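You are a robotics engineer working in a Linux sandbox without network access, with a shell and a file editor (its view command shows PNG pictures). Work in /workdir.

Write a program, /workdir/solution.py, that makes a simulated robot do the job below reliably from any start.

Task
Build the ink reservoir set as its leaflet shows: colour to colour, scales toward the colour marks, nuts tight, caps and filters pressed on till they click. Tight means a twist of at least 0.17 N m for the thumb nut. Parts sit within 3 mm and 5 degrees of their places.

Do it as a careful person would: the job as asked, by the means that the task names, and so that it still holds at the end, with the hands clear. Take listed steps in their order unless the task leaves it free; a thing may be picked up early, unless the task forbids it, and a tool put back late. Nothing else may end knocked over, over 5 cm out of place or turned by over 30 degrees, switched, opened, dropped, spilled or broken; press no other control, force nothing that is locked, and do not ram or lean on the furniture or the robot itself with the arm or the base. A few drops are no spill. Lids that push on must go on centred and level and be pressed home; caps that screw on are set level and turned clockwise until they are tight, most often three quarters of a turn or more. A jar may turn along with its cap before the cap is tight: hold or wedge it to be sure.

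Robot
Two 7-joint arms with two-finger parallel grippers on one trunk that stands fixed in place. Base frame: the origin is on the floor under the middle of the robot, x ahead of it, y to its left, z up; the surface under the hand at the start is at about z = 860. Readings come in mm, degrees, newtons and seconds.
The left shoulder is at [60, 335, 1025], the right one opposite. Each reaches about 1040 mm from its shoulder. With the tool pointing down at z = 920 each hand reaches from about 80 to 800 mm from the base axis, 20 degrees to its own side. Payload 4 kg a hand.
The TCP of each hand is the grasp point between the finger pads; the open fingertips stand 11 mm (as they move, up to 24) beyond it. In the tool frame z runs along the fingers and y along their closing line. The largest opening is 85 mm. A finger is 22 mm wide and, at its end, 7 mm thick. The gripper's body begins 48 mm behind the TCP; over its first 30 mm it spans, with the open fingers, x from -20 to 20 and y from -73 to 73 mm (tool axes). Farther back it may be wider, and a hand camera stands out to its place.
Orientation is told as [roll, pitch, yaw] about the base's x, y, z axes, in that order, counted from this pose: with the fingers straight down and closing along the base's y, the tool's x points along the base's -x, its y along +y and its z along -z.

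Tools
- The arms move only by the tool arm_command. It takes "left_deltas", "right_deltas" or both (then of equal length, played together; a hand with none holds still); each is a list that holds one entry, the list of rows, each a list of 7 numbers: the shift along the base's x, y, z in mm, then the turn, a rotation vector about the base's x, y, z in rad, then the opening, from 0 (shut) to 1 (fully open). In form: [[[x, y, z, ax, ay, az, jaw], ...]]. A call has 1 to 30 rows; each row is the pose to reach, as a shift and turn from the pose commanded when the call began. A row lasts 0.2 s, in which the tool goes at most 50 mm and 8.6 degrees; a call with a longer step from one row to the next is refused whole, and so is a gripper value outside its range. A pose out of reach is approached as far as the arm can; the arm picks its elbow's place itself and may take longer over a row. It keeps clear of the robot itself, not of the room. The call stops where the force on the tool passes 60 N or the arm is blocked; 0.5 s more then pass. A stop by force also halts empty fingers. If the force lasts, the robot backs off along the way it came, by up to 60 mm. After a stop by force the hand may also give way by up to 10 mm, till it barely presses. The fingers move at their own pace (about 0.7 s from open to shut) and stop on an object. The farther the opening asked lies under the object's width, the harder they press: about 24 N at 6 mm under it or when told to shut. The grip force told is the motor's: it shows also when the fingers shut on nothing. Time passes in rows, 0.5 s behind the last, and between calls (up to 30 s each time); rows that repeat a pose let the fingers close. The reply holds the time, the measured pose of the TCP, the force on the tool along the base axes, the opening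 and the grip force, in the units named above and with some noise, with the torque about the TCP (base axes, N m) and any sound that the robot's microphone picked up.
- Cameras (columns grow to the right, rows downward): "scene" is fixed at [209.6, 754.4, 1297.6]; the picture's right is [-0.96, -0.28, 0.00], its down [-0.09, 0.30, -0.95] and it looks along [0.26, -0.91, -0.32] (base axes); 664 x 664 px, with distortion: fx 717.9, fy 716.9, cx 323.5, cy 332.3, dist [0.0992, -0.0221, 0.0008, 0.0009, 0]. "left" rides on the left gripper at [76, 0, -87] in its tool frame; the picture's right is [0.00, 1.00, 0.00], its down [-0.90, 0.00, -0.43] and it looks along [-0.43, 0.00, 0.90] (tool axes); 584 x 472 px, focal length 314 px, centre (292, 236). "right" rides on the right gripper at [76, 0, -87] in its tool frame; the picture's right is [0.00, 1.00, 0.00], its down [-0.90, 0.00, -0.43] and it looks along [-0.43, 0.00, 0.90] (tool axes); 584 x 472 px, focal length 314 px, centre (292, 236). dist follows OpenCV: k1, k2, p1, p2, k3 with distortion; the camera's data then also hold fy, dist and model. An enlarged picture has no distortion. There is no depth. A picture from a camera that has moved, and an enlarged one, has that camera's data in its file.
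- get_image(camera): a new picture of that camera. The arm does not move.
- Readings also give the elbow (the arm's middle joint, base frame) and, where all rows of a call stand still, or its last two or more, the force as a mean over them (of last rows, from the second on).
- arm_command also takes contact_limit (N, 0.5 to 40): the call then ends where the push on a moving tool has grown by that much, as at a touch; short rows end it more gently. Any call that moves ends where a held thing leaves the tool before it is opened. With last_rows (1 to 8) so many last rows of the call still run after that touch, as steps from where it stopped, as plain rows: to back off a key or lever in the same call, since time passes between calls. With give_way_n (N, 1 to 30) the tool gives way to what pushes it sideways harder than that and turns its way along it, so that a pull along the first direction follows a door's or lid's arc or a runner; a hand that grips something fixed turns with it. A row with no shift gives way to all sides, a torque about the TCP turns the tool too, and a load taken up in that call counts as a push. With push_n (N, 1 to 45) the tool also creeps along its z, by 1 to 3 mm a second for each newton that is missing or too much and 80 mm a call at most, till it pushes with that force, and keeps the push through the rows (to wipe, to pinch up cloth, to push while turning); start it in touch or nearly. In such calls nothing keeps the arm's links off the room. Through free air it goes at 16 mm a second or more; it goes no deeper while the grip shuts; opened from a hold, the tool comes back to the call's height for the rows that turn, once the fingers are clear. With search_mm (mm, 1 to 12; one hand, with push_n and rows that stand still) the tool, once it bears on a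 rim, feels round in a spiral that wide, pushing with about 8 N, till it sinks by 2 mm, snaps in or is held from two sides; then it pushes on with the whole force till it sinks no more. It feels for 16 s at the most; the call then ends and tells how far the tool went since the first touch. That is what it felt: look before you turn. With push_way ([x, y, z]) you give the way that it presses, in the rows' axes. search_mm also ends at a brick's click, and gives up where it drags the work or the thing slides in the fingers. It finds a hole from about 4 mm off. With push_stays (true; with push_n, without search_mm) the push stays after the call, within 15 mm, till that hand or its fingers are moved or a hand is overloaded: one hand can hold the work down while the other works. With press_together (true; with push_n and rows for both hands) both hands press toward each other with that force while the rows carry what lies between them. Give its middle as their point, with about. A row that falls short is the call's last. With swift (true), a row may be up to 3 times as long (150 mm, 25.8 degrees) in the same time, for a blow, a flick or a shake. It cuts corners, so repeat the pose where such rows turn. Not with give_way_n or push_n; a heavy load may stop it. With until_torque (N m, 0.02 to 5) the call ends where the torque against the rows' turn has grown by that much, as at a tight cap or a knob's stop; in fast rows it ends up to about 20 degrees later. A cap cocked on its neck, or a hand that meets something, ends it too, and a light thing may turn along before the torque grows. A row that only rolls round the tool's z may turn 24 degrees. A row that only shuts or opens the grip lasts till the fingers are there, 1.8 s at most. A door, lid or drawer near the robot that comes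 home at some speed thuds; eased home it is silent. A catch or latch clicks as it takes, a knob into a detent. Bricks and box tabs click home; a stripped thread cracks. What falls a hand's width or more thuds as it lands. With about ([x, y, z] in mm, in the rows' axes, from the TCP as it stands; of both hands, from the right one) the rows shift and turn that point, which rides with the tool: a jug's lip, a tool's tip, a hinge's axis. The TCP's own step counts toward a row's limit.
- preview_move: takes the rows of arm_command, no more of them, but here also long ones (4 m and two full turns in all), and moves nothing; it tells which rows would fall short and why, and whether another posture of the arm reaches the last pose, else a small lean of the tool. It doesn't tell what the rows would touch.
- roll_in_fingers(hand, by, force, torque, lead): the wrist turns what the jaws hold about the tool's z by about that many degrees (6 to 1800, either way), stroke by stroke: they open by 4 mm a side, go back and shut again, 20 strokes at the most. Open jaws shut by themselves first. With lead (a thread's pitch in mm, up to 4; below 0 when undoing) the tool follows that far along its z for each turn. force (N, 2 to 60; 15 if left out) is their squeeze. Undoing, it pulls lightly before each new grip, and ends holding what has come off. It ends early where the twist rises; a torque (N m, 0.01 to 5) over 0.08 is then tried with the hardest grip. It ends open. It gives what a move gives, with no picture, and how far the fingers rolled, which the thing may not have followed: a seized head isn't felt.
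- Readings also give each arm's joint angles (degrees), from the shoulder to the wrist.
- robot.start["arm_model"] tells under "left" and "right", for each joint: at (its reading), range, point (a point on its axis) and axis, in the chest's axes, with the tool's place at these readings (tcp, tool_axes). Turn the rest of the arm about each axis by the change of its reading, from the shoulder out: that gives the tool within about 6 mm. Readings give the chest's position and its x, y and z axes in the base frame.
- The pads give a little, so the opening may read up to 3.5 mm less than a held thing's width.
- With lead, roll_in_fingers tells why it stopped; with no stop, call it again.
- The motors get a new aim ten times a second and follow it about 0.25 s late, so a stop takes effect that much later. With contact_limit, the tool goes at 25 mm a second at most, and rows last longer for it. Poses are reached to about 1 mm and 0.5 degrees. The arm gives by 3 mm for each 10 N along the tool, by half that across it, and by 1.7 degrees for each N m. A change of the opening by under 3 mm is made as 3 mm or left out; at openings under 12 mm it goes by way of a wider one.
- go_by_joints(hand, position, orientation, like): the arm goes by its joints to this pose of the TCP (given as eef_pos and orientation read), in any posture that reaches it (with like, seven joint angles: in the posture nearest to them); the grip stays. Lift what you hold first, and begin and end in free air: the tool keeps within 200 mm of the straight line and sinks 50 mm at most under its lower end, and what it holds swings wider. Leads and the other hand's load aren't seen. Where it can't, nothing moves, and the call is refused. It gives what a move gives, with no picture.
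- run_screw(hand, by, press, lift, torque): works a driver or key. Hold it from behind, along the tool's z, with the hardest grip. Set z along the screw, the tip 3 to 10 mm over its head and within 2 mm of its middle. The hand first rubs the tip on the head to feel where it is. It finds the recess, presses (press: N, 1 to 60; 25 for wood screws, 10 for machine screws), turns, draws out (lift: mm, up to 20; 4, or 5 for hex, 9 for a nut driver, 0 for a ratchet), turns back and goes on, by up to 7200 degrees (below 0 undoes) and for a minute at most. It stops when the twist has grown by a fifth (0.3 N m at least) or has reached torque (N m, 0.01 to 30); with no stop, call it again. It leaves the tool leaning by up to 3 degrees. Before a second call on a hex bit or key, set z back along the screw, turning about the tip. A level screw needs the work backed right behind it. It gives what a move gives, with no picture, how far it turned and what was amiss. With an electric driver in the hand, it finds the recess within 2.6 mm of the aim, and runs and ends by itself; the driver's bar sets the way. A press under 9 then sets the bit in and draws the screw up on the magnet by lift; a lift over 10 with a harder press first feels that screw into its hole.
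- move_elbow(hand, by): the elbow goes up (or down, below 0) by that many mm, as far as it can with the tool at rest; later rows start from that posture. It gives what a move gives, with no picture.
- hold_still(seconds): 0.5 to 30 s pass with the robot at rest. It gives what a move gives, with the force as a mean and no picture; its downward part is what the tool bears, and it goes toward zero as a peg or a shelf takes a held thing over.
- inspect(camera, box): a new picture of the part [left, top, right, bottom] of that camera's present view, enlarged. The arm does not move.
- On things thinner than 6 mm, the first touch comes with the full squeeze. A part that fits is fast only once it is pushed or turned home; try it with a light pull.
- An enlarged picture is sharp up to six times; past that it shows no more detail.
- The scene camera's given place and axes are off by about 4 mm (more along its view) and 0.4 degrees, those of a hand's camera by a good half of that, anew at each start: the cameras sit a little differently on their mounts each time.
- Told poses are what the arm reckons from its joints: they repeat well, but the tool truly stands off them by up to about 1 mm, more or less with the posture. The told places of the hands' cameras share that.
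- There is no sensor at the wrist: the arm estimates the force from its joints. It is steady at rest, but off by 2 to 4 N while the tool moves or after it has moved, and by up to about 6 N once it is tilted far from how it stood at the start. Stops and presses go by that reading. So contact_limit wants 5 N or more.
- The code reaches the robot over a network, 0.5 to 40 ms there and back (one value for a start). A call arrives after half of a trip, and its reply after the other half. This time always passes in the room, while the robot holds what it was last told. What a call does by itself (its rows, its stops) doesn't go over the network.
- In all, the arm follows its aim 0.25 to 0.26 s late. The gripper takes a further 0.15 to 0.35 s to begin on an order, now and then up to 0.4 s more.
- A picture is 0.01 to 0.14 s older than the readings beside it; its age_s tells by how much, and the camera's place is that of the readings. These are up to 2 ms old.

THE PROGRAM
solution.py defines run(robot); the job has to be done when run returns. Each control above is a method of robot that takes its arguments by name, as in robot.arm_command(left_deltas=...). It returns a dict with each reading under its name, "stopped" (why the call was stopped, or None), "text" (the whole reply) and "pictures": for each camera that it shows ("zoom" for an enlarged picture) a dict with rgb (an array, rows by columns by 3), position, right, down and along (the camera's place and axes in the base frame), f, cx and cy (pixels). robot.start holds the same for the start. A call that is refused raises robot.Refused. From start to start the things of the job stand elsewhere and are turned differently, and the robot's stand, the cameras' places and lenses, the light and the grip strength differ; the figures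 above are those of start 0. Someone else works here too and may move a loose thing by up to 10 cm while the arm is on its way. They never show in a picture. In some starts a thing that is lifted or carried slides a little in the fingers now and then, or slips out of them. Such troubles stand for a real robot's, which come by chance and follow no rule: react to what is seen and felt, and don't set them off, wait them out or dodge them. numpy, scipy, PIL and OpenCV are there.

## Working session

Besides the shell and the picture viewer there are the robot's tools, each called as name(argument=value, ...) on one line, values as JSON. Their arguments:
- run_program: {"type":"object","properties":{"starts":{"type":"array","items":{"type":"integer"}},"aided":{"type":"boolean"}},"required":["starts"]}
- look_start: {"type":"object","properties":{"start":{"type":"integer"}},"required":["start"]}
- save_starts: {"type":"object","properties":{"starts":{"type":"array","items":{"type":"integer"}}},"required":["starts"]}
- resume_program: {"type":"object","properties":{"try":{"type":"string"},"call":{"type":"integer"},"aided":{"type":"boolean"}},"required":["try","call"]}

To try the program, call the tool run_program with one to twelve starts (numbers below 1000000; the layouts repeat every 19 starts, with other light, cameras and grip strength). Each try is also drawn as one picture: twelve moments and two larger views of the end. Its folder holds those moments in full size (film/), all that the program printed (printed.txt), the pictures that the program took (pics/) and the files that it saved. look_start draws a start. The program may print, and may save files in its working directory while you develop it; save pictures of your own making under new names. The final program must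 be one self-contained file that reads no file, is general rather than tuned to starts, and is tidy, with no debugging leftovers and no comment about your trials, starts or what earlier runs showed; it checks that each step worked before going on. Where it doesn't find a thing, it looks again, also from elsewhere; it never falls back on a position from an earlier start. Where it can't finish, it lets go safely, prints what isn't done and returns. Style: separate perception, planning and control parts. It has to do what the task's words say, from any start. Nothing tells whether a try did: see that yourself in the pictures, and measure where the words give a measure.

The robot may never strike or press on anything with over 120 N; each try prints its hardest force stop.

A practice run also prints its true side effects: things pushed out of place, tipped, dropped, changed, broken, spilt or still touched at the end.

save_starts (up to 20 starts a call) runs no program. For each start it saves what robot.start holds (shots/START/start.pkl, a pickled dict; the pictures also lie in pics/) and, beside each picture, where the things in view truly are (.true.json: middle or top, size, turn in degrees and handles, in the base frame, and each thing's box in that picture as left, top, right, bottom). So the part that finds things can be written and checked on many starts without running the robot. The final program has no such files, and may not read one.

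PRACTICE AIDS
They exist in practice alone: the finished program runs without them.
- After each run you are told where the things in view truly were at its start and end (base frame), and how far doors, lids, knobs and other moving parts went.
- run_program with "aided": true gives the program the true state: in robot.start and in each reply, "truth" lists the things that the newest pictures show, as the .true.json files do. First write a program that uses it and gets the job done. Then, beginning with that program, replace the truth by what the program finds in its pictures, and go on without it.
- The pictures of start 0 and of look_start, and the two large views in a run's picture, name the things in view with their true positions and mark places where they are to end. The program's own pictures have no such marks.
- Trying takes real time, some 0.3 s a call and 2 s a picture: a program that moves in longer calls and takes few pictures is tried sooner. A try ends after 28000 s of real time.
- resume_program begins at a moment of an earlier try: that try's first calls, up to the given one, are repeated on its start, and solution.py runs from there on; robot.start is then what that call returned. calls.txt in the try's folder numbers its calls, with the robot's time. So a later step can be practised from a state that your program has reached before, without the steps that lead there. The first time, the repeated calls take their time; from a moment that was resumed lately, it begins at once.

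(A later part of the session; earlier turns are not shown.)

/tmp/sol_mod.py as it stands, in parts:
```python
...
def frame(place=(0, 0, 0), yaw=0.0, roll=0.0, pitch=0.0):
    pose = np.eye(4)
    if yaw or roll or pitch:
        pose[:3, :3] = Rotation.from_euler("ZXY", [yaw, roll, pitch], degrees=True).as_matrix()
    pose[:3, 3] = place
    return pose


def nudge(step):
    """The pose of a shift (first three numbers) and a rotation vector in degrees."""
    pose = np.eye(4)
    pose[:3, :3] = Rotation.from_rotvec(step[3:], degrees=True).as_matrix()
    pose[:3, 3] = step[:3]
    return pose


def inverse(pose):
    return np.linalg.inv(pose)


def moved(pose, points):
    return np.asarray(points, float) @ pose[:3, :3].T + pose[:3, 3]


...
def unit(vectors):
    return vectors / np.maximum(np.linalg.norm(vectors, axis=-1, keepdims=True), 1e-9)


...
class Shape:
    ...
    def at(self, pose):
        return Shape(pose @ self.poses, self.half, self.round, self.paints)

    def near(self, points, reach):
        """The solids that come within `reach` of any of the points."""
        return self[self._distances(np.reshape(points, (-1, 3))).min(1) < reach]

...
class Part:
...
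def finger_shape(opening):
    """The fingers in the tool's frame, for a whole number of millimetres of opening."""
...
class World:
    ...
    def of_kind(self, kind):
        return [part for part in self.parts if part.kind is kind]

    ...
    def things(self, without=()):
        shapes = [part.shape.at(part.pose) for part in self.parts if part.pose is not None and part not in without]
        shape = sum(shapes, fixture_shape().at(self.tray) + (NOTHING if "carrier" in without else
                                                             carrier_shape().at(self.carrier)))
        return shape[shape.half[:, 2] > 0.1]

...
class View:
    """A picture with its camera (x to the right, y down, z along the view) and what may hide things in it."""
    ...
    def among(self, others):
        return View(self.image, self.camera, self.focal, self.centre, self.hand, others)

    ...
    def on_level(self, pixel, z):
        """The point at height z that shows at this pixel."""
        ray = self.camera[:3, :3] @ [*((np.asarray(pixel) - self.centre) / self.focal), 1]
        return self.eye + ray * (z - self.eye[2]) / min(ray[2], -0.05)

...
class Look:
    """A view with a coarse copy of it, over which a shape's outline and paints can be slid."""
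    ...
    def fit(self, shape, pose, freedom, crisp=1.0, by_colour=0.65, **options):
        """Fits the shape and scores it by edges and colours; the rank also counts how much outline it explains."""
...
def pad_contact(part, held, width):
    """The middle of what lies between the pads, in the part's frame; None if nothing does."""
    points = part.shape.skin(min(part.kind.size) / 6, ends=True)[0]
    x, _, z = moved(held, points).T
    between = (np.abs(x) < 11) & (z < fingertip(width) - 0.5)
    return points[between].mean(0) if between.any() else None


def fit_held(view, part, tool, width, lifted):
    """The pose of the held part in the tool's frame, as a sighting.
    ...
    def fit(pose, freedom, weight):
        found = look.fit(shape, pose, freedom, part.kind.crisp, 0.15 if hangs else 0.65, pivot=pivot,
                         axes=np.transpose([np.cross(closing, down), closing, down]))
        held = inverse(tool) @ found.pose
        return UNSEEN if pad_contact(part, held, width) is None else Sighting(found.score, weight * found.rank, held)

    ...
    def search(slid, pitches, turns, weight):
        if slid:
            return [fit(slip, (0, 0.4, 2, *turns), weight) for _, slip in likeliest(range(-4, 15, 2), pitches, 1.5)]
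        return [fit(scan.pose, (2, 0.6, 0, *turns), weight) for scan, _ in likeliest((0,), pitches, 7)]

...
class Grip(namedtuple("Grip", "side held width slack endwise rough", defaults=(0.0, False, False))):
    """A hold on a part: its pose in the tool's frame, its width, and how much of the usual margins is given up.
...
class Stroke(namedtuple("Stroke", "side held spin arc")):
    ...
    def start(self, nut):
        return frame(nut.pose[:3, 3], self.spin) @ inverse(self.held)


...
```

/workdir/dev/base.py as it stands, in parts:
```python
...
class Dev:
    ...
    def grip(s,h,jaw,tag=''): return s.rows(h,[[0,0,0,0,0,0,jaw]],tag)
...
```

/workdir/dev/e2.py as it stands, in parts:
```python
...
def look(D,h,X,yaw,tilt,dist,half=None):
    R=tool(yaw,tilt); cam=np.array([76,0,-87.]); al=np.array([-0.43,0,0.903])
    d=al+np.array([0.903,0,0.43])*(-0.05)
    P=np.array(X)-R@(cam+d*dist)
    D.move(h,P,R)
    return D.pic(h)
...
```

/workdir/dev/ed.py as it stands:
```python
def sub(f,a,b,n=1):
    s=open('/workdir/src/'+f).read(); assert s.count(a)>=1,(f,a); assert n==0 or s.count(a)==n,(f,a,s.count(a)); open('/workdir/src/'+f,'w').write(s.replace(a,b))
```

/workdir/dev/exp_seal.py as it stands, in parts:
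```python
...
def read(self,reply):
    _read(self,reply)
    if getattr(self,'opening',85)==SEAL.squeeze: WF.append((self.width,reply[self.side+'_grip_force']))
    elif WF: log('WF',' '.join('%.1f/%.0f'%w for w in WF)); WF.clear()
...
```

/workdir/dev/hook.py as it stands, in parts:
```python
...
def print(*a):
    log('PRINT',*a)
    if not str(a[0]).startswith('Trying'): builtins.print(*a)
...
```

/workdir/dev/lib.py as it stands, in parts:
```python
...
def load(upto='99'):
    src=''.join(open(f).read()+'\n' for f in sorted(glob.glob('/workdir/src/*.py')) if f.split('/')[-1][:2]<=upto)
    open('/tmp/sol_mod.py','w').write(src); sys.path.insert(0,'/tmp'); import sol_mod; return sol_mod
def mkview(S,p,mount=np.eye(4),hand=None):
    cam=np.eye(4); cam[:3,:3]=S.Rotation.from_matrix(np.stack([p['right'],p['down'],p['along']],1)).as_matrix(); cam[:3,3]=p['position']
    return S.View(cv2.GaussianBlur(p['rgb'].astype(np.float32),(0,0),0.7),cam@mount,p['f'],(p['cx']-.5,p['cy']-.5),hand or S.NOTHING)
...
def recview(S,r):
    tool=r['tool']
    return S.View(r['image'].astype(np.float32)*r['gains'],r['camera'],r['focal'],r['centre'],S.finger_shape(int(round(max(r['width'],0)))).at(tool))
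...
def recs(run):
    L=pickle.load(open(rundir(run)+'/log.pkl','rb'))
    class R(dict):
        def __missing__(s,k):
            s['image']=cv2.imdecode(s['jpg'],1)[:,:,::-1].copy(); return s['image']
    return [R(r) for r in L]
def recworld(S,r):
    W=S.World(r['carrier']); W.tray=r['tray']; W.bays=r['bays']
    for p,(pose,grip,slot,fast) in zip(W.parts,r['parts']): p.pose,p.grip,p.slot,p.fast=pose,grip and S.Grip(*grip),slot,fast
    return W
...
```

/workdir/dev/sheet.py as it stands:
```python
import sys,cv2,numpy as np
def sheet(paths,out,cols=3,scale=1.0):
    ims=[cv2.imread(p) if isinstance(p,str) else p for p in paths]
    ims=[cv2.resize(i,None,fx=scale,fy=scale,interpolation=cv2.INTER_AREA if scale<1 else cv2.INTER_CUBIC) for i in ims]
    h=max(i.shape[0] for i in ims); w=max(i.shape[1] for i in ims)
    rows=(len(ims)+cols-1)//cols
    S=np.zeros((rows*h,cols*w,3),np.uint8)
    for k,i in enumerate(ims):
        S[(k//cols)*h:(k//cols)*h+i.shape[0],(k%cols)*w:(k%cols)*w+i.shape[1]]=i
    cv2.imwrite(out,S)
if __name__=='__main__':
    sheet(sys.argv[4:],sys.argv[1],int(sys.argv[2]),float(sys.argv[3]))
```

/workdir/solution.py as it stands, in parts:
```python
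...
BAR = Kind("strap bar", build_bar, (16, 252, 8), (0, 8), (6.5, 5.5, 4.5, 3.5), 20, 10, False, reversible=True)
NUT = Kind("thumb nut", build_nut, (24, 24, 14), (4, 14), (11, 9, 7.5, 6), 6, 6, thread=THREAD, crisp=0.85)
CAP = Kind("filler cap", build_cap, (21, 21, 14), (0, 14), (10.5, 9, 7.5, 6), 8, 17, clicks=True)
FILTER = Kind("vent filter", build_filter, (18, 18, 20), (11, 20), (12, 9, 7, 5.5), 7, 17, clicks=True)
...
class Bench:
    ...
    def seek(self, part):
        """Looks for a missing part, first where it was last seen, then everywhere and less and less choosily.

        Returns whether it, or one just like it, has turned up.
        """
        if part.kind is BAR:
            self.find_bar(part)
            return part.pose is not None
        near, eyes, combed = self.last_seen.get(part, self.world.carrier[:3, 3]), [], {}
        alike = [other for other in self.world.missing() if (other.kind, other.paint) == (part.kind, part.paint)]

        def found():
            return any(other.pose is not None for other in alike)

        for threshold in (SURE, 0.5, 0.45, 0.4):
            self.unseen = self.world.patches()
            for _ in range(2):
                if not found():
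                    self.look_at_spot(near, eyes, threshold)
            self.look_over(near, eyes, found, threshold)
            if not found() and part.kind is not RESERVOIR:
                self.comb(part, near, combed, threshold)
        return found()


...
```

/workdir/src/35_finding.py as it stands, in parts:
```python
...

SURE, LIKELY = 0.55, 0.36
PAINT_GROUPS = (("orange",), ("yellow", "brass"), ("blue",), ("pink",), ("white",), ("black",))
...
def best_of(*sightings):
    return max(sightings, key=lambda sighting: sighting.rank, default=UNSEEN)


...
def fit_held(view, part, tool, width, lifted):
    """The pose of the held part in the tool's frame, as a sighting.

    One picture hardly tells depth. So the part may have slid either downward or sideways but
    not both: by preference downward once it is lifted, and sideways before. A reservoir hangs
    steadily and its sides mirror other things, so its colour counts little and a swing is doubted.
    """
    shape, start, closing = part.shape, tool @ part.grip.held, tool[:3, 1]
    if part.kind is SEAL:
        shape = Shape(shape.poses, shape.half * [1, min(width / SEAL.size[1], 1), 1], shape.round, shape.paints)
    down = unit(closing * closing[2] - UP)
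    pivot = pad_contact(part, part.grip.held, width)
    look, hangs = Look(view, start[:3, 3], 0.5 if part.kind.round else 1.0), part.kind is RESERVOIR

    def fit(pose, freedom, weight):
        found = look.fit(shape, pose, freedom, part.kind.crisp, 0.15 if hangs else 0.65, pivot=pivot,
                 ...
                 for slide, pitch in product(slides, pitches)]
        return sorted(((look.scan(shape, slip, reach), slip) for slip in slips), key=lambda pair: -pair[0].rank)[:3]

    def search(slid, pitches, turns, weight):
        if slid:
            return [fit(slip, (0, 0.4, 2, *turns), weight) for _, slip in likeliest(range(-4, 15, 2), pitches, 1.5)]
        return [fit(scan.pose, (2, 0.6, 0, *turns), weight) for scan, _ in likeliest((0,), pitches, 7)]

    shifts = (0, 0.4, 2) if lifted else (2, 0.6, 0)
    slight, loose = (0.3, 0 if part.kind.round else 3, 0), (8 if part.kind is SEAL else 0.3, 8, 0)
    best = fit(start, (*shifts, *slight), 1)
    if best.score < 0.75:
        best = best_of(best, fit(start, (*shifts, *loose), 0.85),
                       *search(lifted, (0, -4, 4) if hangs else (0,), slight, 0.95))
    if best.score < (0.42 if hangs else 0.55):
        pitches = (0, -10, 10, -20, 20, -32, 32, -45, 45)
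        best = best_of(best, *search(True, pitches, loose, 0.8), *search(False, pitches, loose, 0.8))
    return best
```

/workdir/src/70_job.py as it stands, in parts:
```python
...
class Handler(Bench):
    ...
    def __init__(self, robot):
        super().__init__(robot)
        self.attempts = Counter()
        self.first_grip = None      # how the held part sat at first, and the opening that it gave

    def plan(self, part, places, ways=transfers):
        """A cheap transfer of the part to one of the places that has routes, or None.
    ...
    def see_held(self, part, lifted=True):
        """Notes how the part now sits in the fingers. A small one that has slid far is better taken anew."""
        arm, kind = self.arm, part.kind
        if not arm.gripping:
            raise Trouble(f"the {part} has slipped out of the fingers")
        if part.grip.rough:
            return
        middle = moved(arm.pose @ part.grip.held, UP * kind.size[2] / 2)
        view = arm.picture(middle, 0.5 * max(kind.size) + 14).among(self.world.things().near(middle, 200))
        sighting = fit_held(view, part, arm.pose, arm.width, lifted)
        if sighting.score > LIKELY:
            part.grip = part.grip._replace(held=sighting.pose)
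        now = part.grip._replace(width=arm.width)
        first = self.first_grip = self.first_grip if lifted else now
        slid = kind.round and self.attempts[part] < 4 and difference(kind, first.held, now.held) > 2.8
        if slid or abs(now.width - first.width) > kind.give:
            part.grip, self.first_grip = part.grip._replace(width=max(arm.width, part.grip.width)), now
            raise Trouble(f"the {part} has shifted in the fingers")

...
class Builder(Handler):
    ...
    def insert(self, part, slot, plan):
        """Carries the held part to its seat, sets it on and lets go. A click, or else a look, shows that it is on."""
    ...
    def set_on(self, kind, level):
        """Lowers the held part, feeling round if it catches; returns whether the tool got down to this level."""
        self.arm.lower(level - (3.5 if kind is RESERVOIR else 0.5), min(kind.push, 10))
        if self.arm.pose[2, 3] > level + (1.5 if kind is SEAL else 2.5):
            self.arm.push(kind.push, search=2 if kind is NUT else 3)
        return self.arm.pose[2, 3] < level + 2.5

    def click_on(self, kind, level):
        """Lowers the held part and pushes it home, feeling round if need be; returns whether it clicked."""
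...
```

View /tmp/b.png

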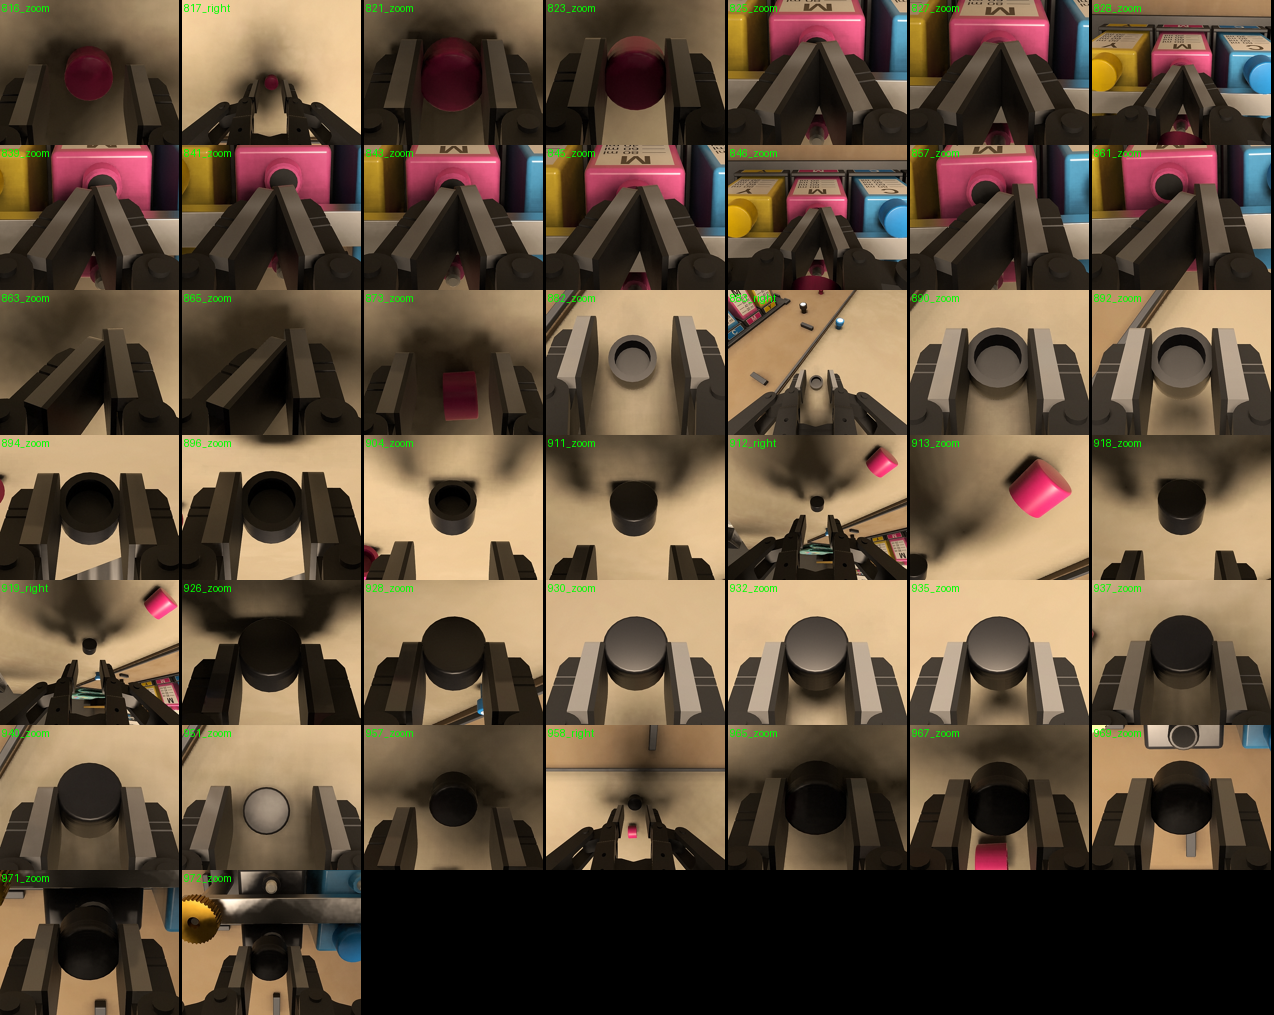

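View /tmp/a.png

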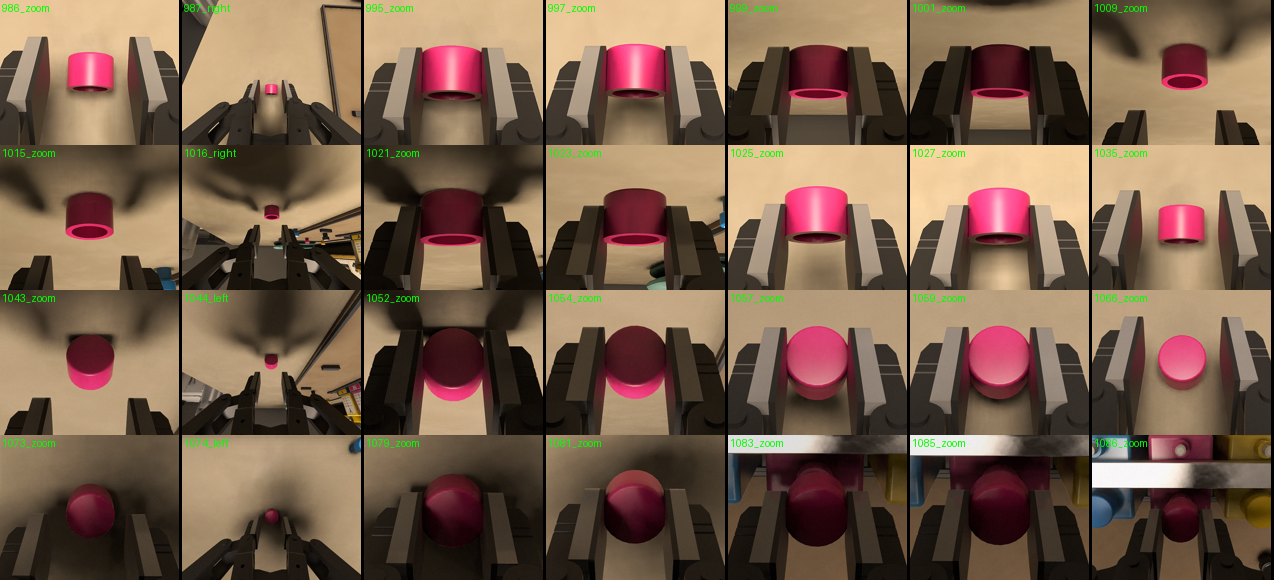

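```bash
cd /workdir && python3 - <<'EOF'
import re,glob,collections,numpy as np
H=collections.defaultdict(list)
for f in sorted(glob.glob('runs/0[34]*_start*/log.txt')):
    run=f.split('/')[1]
    if int(run[:3])<36: continue
    lines=open(f).read().splitlines()
    for n,l in enumerate(lines):
        m=re.search(r'fit_held (.*?) -> S([\d.]+) (.*) w([\d.-]+) #(\d+)',l)
        if not m: continue
        kind=m[1].split()[-1]; s=float(m[2]); H[kind].append(s)
        if s<0.42 and kind!='reservoir':
            nxt=next((x.strip()[10:90].strip() for x in lines[n+1:n+14] if 'PRINT' in x or 'heard' in x or 'see_seated' in x),'')
            print(run,m[1],s,m[3][:30],'w',m[4],'#'+m[5],'|',nxt)
for k,v in H.items(): print(k,len(v),np.percentile(v,[0,0.5,1,2,5,50]).round(2))
EOF
```

```text
039_start42 pink filler cap 0.3 [-11.8, 0.0, 29.8]^50.0  w 20.8 #14 | 
040_start57 thumb nut 0.36 [0.3, 0.4, 31.0]^10.0  w 24.0 #163 | see_seated thumb nut -> S0.24 [607.8, -163.7, 957.1]^0.0  #169
040_start57 black filler cap 0.26 [-6.0, 0.4, 28.2]^30.4  w 16.1 #180 | PRINT Trying again: the black filler cap has shifted in the fingers.
040_start57 black filler cap 0.35 [-5.9, 0.3, 28.2]^30.3  w 16.1 #181 | 
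040_start57 black filler cap 0.34 [-4.6, 4.9, 26.8]^22.9  w 16.1 #182 | 
040_start58 strap bar 0.3 [4.1, -3.0, 26.7]^22.5  w 7.5 #140 | PRINT Trying again: the strap bar has shifted in the fingers.
040_start58 strap bar 0.39 [1.1, 0.4, 29.1]^1.4  w 16.0 #147 | see_seated strap bar -> S0.77 [608.0, -49.6, 943.2]^0.0  #150
040_start60 port seal 0.35 [7.2, -0.7, 35.4]^55.7  w 15.1 #84 | see_seated port seal -> S0.92 [602.9, -73.9, 871.0]^0.0  #89
040_start60 port seal 0.0 [-3.0, 0.0, 26.5]^0.0  w 15.5 #92 | 
042_start66 thumb nut 0.39 [-8.4, 0.0, 26.3]^55.0  w 24.4 #18 | 
043_start64 thumb nut 0.41 [-0.8, 0.1, 29.0]^10.0  w 23.4 #175 | see_seated thumb nut -> S0.83 [608.4, 66.3, 957.1]^0.0  #180
043_start64 thumb nut 0.41 [-7.8, -0.2, 29.7]^18.0  w 23.4 #188 | see_seated thumb nut -> S0.70 [607.9, -165.3, 957.1]^0.0  #192
043_start64 thumb nut 0.36 [-7.6, 0.1, 29.1]^18.0  w 23.4 #189 | see_seated thumb nut -> S0.70 [607.9, -165.3, 957.1]^0.0  #192
043_start64 thumb nut 0.41 [-7.8, -0.2, 29.6]^18.0  w 23.4 #190 | see_seated thumb nut -> S0.70 [607.9, -165.3, 957.1]^0.0  #192
043_start65 pink filler cap 0.15 [4.5, 0.0, 40.3]^43.4  w 16.3 #190 | PRINT Trying again: the pink filler cap has shifted in the fingers.
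043_start65 pink filler cap 0.11 [-10.3, 6.5, 23.3]^42.5  w 16.3 #191 | 
043_start65 pink filler cap 0.13 [-5.4, 5.1, 25.6]^25.6  w 16.3 #192 | TXT heard: snap
043_start67 pink vent filter 0.39 [6.4, 0.3, 36.9]^14.0  w 17.2 #222 | TXT heard: snap
043_start67 pink vent filter 0.38 [6.5, 0.3, 37.0]^14.0  w 17.2 #223 | TXT heard: snap
043_start68 blue filler cap 0.19 [5.9, -3.8, 29.2]^15.4  w 16.3 #176 | PRINT Trying again: the blue filler cap has shifted in the fingers.
043_start68 blue filler cap 0.14 [-4.2, -6.9, 26.6]^14.5  w 16.3 #177 | 
043_start68 blue filler cap 0.14 [-4.0, -6.9, 26.6]^11.5  w 16.3 #178 | TXT heard: snap
043_start72 pink filler cap 0.14 [-6.2, -5.2, 27.4]^26.3  w 18.8 #188 | PRINT Trying again: the pink filler cap has shifted in the fingers.
043_start72 pink filler cap 0.14 [-9.0, 5.7, 27.9]^16.2  w 18.3 #189 | 
043_start72 pink filler cap 0.1 [-8.8, -6.1, 27.1]^30.7  w 18.3 #190 | 
044_start79 port seal 0.31 [-0.2, 0.2, 27.5]^0.0  w 15.1 #84 | see_seated port seal -> S0.91 [605.3, -73.6, 871.1]^0.0  #89
044_start79 port seal 0.0 [-3.0, -0.0, 26.5]^0.0  w 15.1 #92 | 
044_start79 port seal 0.39 [-0.1, 0.2, 27.5]^0.0  w 14.8 #99 | see_seated port seal -> S0.94 [605.3, -124.9, 871.2]^0.0  #104
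044_start88 thumb nut 0.41 [-0.4, -0.3, 29.1]^10.0  w 24.4 #93 | 
044_start89 black filler cap 0.38 [-6.5, -6.5, 27.9]^23.6  w 18.9 #195 | PRINT Trying again: the black filler cap has shifted in the fingers.
044_start89 black filler cap 0.32 [-6.7, -6.5, 28.4]^23.6  w 18.9 #196 | 
044_start89 black filler cap 0.29 [-6.7, -6.5, 28.4]^23.6  w 18.9 #197 | TXT heard: snap
044_start94 port seal 0.27 [-4.1, 0.1, 28.4]^10.0  w 14.4 #88 | see_seated port seal -> S0.93 [602.6, -74.8, 871.2]^0.0  #93
filter 549 [0.38 0.46 0.5  0.54 0.58 0.73]
cap 650 [0.1  0.14 0.14 0.34 0.54 0.73]
seal 513 [0.   0.29 0.4  0.51 0.58 0.77]
reservoir 549 [0.53 0.56 0.59 0.62 0.65 0.76]
bar 142 [0.3  0.36 0.42 0.51 0.56 0.69]
nut 406 [0.36 0.39 0.41 0.45 0.52 0.78]
```

```bash
cd /workdir && cat src/50_control.py
```

```text
# ======================================================================================
# Control: one arm with its fingers and its camera
# ======================================================================================

class Trouble(Exception):
    """A step did not go as planned."""


class Lost(Trouble):
    """A whole search has not turned a part up."""


class Arm:
    def __init__(self, robot, side):
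        self.robot, self.side = robot, side
        self.opening = FULL_OPENING
        self.mount = np.eye(4)          # the camera's error on its mount
        self.bias = np.zeros(3)         # brings this arm's camera into line with the other's
        self.offsets = []               # how far the camera's told place has lain from where the readings put it
        self.gains = np.ones(3, np.float32)
        self.clicks = 0
        self.stalled = True             # its joints may not be set as the planning expects
        self._read(robot.start)

    @property
    def correction(self):
        """What is added to a reading of the tool's place."""
        return self.bias + (np.median(self.offsets, 0) if self.offsets else 0)

    @property
    def eye(self):
        return moved(self.pose, CAMERA_MOUNT[:3, 3])

    @property
    def gripping(self):
        """Whether something keeps the fingers from the opening asked."""
        return self.width > self.opening + 0.6

    def _read(self, reply):
        turn = Rotation.from_euler("xyz", reply[f"{self.side}_orientation"], degrees=True)
        self.reading = frame(reply[f"{self.side}_eef_pos"]) @ nudge(np.r_[0, 0, 0, turn.as_rotvec(degrees=True)]) @ DOWN
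        self.pose = shifted(self.reading, self.correction)
        self.width, self.joints = reply[f"{self.side}_grip_width"], reply[f"{self.side}_joint angles"]
        heard = [line for line in reply["text"].splitlines() if line.startswith("heard")]
        self.clicks += any("snap" in line or "click" in line for line in heard)

    def _command(self, steps, **options):
        """Runs rows of shifts and rotation vectors; returns why they were stopped, if they were."""
        rows = [[*map(float, step), self.opening / FULL_OPENING] for step in steps]
        try:
            reply = self.robot.arm_command(**{f"{self.side}_deltas": [rows]}, **options)
        except self.robot.Refused as refusal:
            raise Trouble(f"the {self.side} arm refused a move: {refusal}") from refusal
        self._read(reply)
        return reply["stopped"]

    @staticmethod
    def _step(start, end):
        return np.r_[end[:3, 3] - start[:3, 3], Rotation.from_matrix(end[:3, :3] @ start[:3, :3].T).as_rotvec()]

    def error(self, goal):
        """Millimetres and degrees between the tool and this pose."""
        step = self._step(self.pose, goal)
        return np.linalg.norm(step[:3]), np.degrees(np.linalg.norm(step[3:]))

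    def _move(self, steps):
        stopped = self._command(steps)
        if stopped:
            raise Trouble(f"the {self.side} arm was {stopped}")

    def follow(self, waypoints, pace=38.0):
        """Goes through the waypoints (as `coordinates` gives them), coming to rest at each."""
        for goal in waypoints:
            count = np.inf
            while count > 24:
                start = coordinates(self.side, self.pose)
                way = goal - start
                count = int(max(np.linalg.norm(way[:3]) / pace, np.abs(way[3:]).sum() / 7.5)) + 1
                poses = [pose_at(start + way * i / count) for i in range(1, (count if count <= 24 else 18) + 1)]
                self._move([self._step(self.pose, pose) for pose in poses])
                if max(self.error(poses[-1])) > 5:
                    self.settle(poses[-1])

    def go_by_joints(self, goal, like):
        """Goes through free air to the goal, in the posture nearest to these angles."""
        turn = Rotation.from_matrix((goal @ DOWN)[:3, :3]).as_euler("xyz", degrees=True)
        try:
            self._read(self.robot.go_by_joints(hand=self.side, position=(goal[:3, 3] - self.correction).tolist(),
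                                               orientation=turn.tolist(), like=like))
        except self.robot.Refused as refusal:
            print(f"The {self.side} arm stays as it is: {refusal}")
        self.stalled = max(self.error(goal)) > 10

    def settle(self, goal, tolerance=0.45):
        """Closes in on a nearby pose in free air."""
        for _ in range(3):
            distance, angle = self.error(goal)
            if distance < tolerance and angle < 0.8 * tolerance:
                return
            count = int(max(distance / 15, angle / 5)) + 1
            if count > 12:
                break
            step = self._step(self.pose, goal)
            self._move([step * min(i / count, 1) for i in range(1, count + 2)])
        if max(self.error(goal)) > 3:
            self.stalled = True
            raise Trouble(f"the {self.side} arm does not reach its place")

    @staticmethod
    def _line(shift, count):
        return [np.r_[shift * i / count, 0, 0, 0] for i in range(1, count + 1)]

    def draw_back(self, shift):
        """Shifts the tool, in more than one call if a push has left the arm's aim well beyond it."""
        goal, way = self.pose[:3, 3] + shift, unit(shift)
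        for _ in range(4):
            left = (goal - self.pose[:3, 3]) @ way
            if left > 1.5:
                self._move(self._line(way * left, int(left / 12) + 1))

    def rise(self, height):
        self.draw_back(UP * max(height, 0))

    def feel(self, goal, way, limit):
        """Goes along `way` as far as this point or to a touch of `limit` newtons; returns the distance left."""
        left = (goal - self.pose[:3, 3]) @ way
        for attempt in range(4):
            stopped = self._command(self._line(way * left, int(np.clip(left / 2.5, 2, 30))), contact_limit=limit)
            before, left = left, (goal - self.pose[:3, 3]) @ way
            if not stopped or left < 2.5 or (attempt and before - left < 1):
                break
        return left

    def lower(self, level, limit):
        return self.feel(UP * level, -UP, limit)

    def push(self, force, seconds=1.2, search=None):
        """Presses straight down, feeling round for the hole if `search` gives a width."""
        options = {"search_mm": search} if search else {}
        self._command([np.zeros(6)] * int(seconds / 0.2), push_n=force, push_way=[0, 0, -1], **options)

    def twist(self, centre, angle, sink=0.0, torque=None):
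        """Turns about the upright through `centre`, clockwise below 0; returns the angle left if `torque` stops it."""
        count = int(abs(angle) / 8) + 1
        poses = [frame(centre - UP * sink * share, angle * share) @ frame(-centre) @ self.pose
                 for share in np.arange(1, count + 1) / count]
        steps = [self._step(self.pose, pose) for pose in poses]
        if torque is None:
            self._move(steps)
        elif self._command(steps, until_torque=torque):
            return np.sign(angle) * self.error(poses[-1])[1]
        return 0.0

    def wait(self):
        """Lets the tool and the fingers come to rest; a stop halts the fingers, so they are told again."""
        for _ in range(3):
            if not self._command([np.zeros(6)]):
                break

    def set_fingers(self, opening):
        if opening != self.opening:
            self.opening = opening
            self.wait()

    def picture(self, point=None, radius=None):
        """The camera's whole view, or an enlargement that spans `radius` millimetres round the point."""
        if point is None:
            reply = self.robot.get_image(camera=self.side)
        else:
            whole = View(np.zeros((*CAMERA_SIZE[::-1], 0)), self.pose @ CAMERA_MOUNT @ self.mount,
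                         CAMERA_FOCAL, CAMERA_SIZE / 2)
            half = CAMERA_SIZE / 2 * np.clip(radius * whole.scale(point) / (CAMERA_SIZE[1] / 2), 1 / 6, 1)
            middle = np.clip(whole.project(point), half, CAMERA_SIZE - half)
            reply = self.robot.inspect(camera=self.side, box=[int(round(v)) for v in (*middle - half, *middle + half)])
        return self.view(reply["pictures"][self.side if point is None else "zoom"])

    def view(self, picture):
        self.offsets.append(picture["position"] - moved(self.reading, CAMERA_MOUNT[:3, 3]))
        camera = frame(picture["position"] + self.bias)
        axes = np.transpose([picture[axis] for axis in ("right", "down", "along")])
        camera[:3, :3] = Rotation.from_matrix(axes).as_matrix()
        image = cv2.GaussianBlur(picture["rgb"].astype(np.float32), (0, 0), 0.7) * self.gains
        fingers = finger_shape(int(round(max(self.width, 0)))).at(camera @ inverse(CAMERA_MOUNT))
        return View(image, camera @ self.mount, picture["f"], (picture["cx"] - 0.5, picture["cy"] - 0.5), fingers)
```

```bash
cd /workdir && cat > dev/t_bar2.py <<'EOF'
import sys; sys.path.insert(0,'/workdir/dev')
from lib import *
from multiprocessing import Pool
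S=load('40')
P=(-15,-10,-6,-3,0,3,6,10,15)
def one(run):
    L=recs(run); out=[]; first=None
    for i,r in enumerate(L):
        W=recworld(S,r); bar=W.of_kind(S.BAR)[0]
        if not bar.grip: first=None; continue
        if 'align' in r['stack']: continue
        lifted=first is not None
        if first is None: first=bar.grip.held
        if not lifted: continue
        tool=r['tool']; start=tool@first; closing=tool[:3,1]; down=S.unit(closing*closing[2]-S.UP)
        view=recview(S,r).among(W.things().near(start[:3,3],200)); look=S.Look(view,start[:3,3],1.0)
        axes=np.transpose([np.cross(closing,down),closing,down]); pivot=S.pad_contact(bar,first,r['width']); c=S.moved(start,pivot)
        row=[]
        for p in P:
            s0=S.frame(c)@S.nudge(np.r_[0,0,0,p*closing])@S.frame(-c)@start
            a=look.fit(bar.shape,s0,(0,0.4,0,0.3,0,0),1,.65,pivot=pivot,axes=axes)
            b=look.fit(bar.shape,s0,(0,0.4,0,0.3,8,0),1,.65,pivot=pivot,axes=axes)
            e=S.Rotation.from_matrix(b.pose[:3,:3]@start[:3,:3].T).as_rotvec(degrees=True)@closing
            row.append((a.score,b.score,e,b.rank/max(a.rank,1e-6)))
        out.append(row)
    return out
if __name__=='__main__':
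    runs=['%d.%s'%(int(d.split('/')[-1][:3]),d.split('start')[1]) for d in sorted(glob.glob('/workdir/runs/04[34]_*'))]
    R=np.array(sum(Pool(2).map(one,runs),[]))
    for k,p in enumerate(P):
        print(p,*['%s %s'%(n,np.percentile(R[:,k,j],[0,10,50,90,100]).round(2).tolist()) for j,n in enumerate(('fixed','free','err','ratio'))])
EOF
python3 dev/t_bar2.py
```

```text
-15 fixed [0.21, 0.26, 0.3, 0.37, 0.4] free [0.49, 0.54, 0.61, 0.73, 0.8] err [-3.57, -2.71, -1.23, -0.09, 1.62] ratio [1.68, 1.9, 2.23, 2.78, 3.55]
-10 fixed [0.26, 0.32, 0.37, 0.4, 0.43] free [0.49, 0.54, 0.62, 0.73, 0.8] err [-3.5, -2.26, -0.32, 0.3, 1.86] ratio [1.35, 1.6, 1.88, 2.28, 2.83]
-6 fixed [0.41, 0.44, 0.5, 0.57, 0.67] free [0.47, 0.54, 0.61, 0.73, 0.79] err [-3.44, -1.35, -0.19, 0.86, 1.98] ratio [0.9, 1.13, 1.36, 1.6, 1.87]
-3 fixed [0.5, 0.53, 0.59, 0.73, 0.79] free [0.48, 0.53, 0.6, 0.73, 0.79] err [-3.39, -2.7, -0.78, 0.88, 2.11] ratio [0.88, 0.98, 1.07, 1.18, 1.28]
0 fixed [0.46, 0.52, 0.59, 0.7, 0.76] free [0.46, 0.53, 0.6, 0.73, 0.79] err [-3.35, -0.62, -0.0, 0.91, 1.6] ratio [0.95, 1.0, 1.02, 1.07, 1.19]
3 fixed [0.47, 0.52, 0.57, 0.63, 0.67] free [0.49, 0.53, 0.59, 0.68, 0.8] err [-3.3, 1.74, 2.52, 3.41, 4.12] ratio [0.96, 1.0, 1.03, 1.11, 1.59]
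6 fixed [0.37, 0.47, 0.52, 0.58, 0.61] free [0.39, 0.52, 0.59, 0.67, 0.81] err [-3.28, 1.78, 3.3, 5.44, 5.74] ratio [0.94, 1.01, 1.11, 1.3, 1.62]
10 fixed [0.22, 0.3, 0.36, 0.41, 0.46] free [0.49, 0.54, 0.6, 0.66, 0.81] err [-3.23, 1.79, 3.47, 5.27, 5.79] ratio [1.25, 1.46, 1.71, 2.06, 2.55]
15 fixed [0.16, 0.2, 0.27, 0.32, 0.36] free [0.39, 0.52, 0.6, 0.65, 0.81] err [-3.04, 2.87, 3.89, 5.41, 5.8] ratio [1.68, 1.9, 2.24, 2.96, 3.43]
```

```bash
cd /workdir && cat > /tmp/t_van.py <<'EOF'
import sys,json; sys.path.insert(0,'/workdir/dev')
from lib import *
from PIL import Image
S=load('40')
d='/workdir/runs/045_start112/pics/'
def view(n):
    p=json.load(open(d+n+'.json')); p['rgb']=np.array(Image.open(d+n+'.png').convert('RGB'))
    v=mkview(S,p); tool=v.camera@S.inverse(S.CAMERA_MOUNT)
    return S.View(v.image,v.camera,v.focal,v.centre,S.finger_shape(21).at(tool)),tool
part=S.Part(S.CAP,'pink')
v,tool=view('821_zoom')
c=v.on_level((292,236),867)
held=S.inverse(tool)@S.frame((c[0],c[1],860))
print(S.Grip._fields, held[:3,3])
part.grip=S.Grip(*[{'side':'right','held':held,'width':21}.get(f,0) for f in S.Grip._fields])
for n,l in (('821_zoom',False),('823_zoom',True),('825_zoom',True),('827_zoom',True),('839_zoom',True),('843_zoom',True),('863_zoom',True)):
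    v,tool=view(n); s=S.fit_held(v,part,tool,21,l); print(n,round(s.score,2),None if s.pose is None else s.pose[:3,3].round(1))
    if s.score>0.36: part.grip=part.grip._replace(held=s.pose)
EOF
python3 /tmp/t_van.py
```

```text
('side', 'held', 'width', 'slack', 'endwise', 'rough') [ 0.13096609 -0.34048132 27.83097301]
821_zoom 0.6 [-0.2 -1.  27.8]
823_zoom 0.58 [-0.2 -1.  28. ]
825_zoom 0.19 [10.7  6.2 28.6]
827_zoom 0.21 [ 8.9  6.1 28.7]
839_zoom 0.13 [ 9.7 -1.7 29.1]
843_zoom 0.16 [11.1  5.8 28.6]
863_zoom 0.14 [-3.5 -2.8 27.4]
```

```bash
cd /workdir && cp -r src /tmp/src_045 && cp solution.py /tmp/solution_045.py && cp solution.py dev/solution_045_clean.py && python3 - <<'EOF'
import sys; sys.path.insert(0,'dev')
from ed import sub
sub('35_finding.py',"SURE, LIKELY = 0.55, 0.36","SURE, LIKELY, FAINT = 0.55, 0.36, 0.27")
sub('35_finding.py','''    steadily and its sides mirror other things, so its colour counts little and a swing is doubted.
''','''    steadily and its sides mirror other things, so its colour counts little and a swing is doubted.
    Of the bar only two long edges show, which tell a tilt but no slide.
''')
sub('35_finding.py','''    shifts = (0, 0.4, 2) if lifted else (2, 0.6, 0)
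''','''    if part.kind is BAR:
        return best_of(fit(start, (0, 0.4, 0, 0.3, 0, 0), 1), fit(start, (0, 0.4, 0, 0.3, 8, 0), 0.8))
    shifts = (0, 0.4, 2) if lifted else (2, 0.6, 0)
''')
sub('70_job.py','''        self.first_grip = None      # how the held part sat at first, and the opening that it gave
''','''        self.first_grip = None      # how the held part sat at first, and the opening that it gave
        self.in_sight = False       # whether it showed between the pads at the latest look
''')
sub('70_job.py','''        if slid or abs(now.width - first.width) > kind.give:
''','''        was_in_sight, self.in_sight = self.in_sight, sighting.score > FAINT
        vanished = lifted and was_in_sight and not self.in_sight and kind in (NUT, CAP, FILTER)
        if slid or vanished or abs(now.width - first.width) > kind.give:
''')
sub('70_job.py','''        """Lowers the held part, feeling round if it catches; returns whether the tool got down to this level."""
''','''        """Lowers the held part, feeling round if it catches; returns whether the tool got down to this level.

        The bar may have sagged in the fingers unseen, and then stops the tool a little higher.
        """
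''')
sub('70_job.py','''        return self.arm.pose[2, 3] < level + 2.5

    def click_on''','''        return self.arm.pose[2, 3] < level + (6 if kind is BAR else 2.5)

    def click_on''')
EOF
dev/mk.sh && python3 dev/unused.py && dev/mk.sh hook
```

```text
unused: []
undefined: set()
long: []
```

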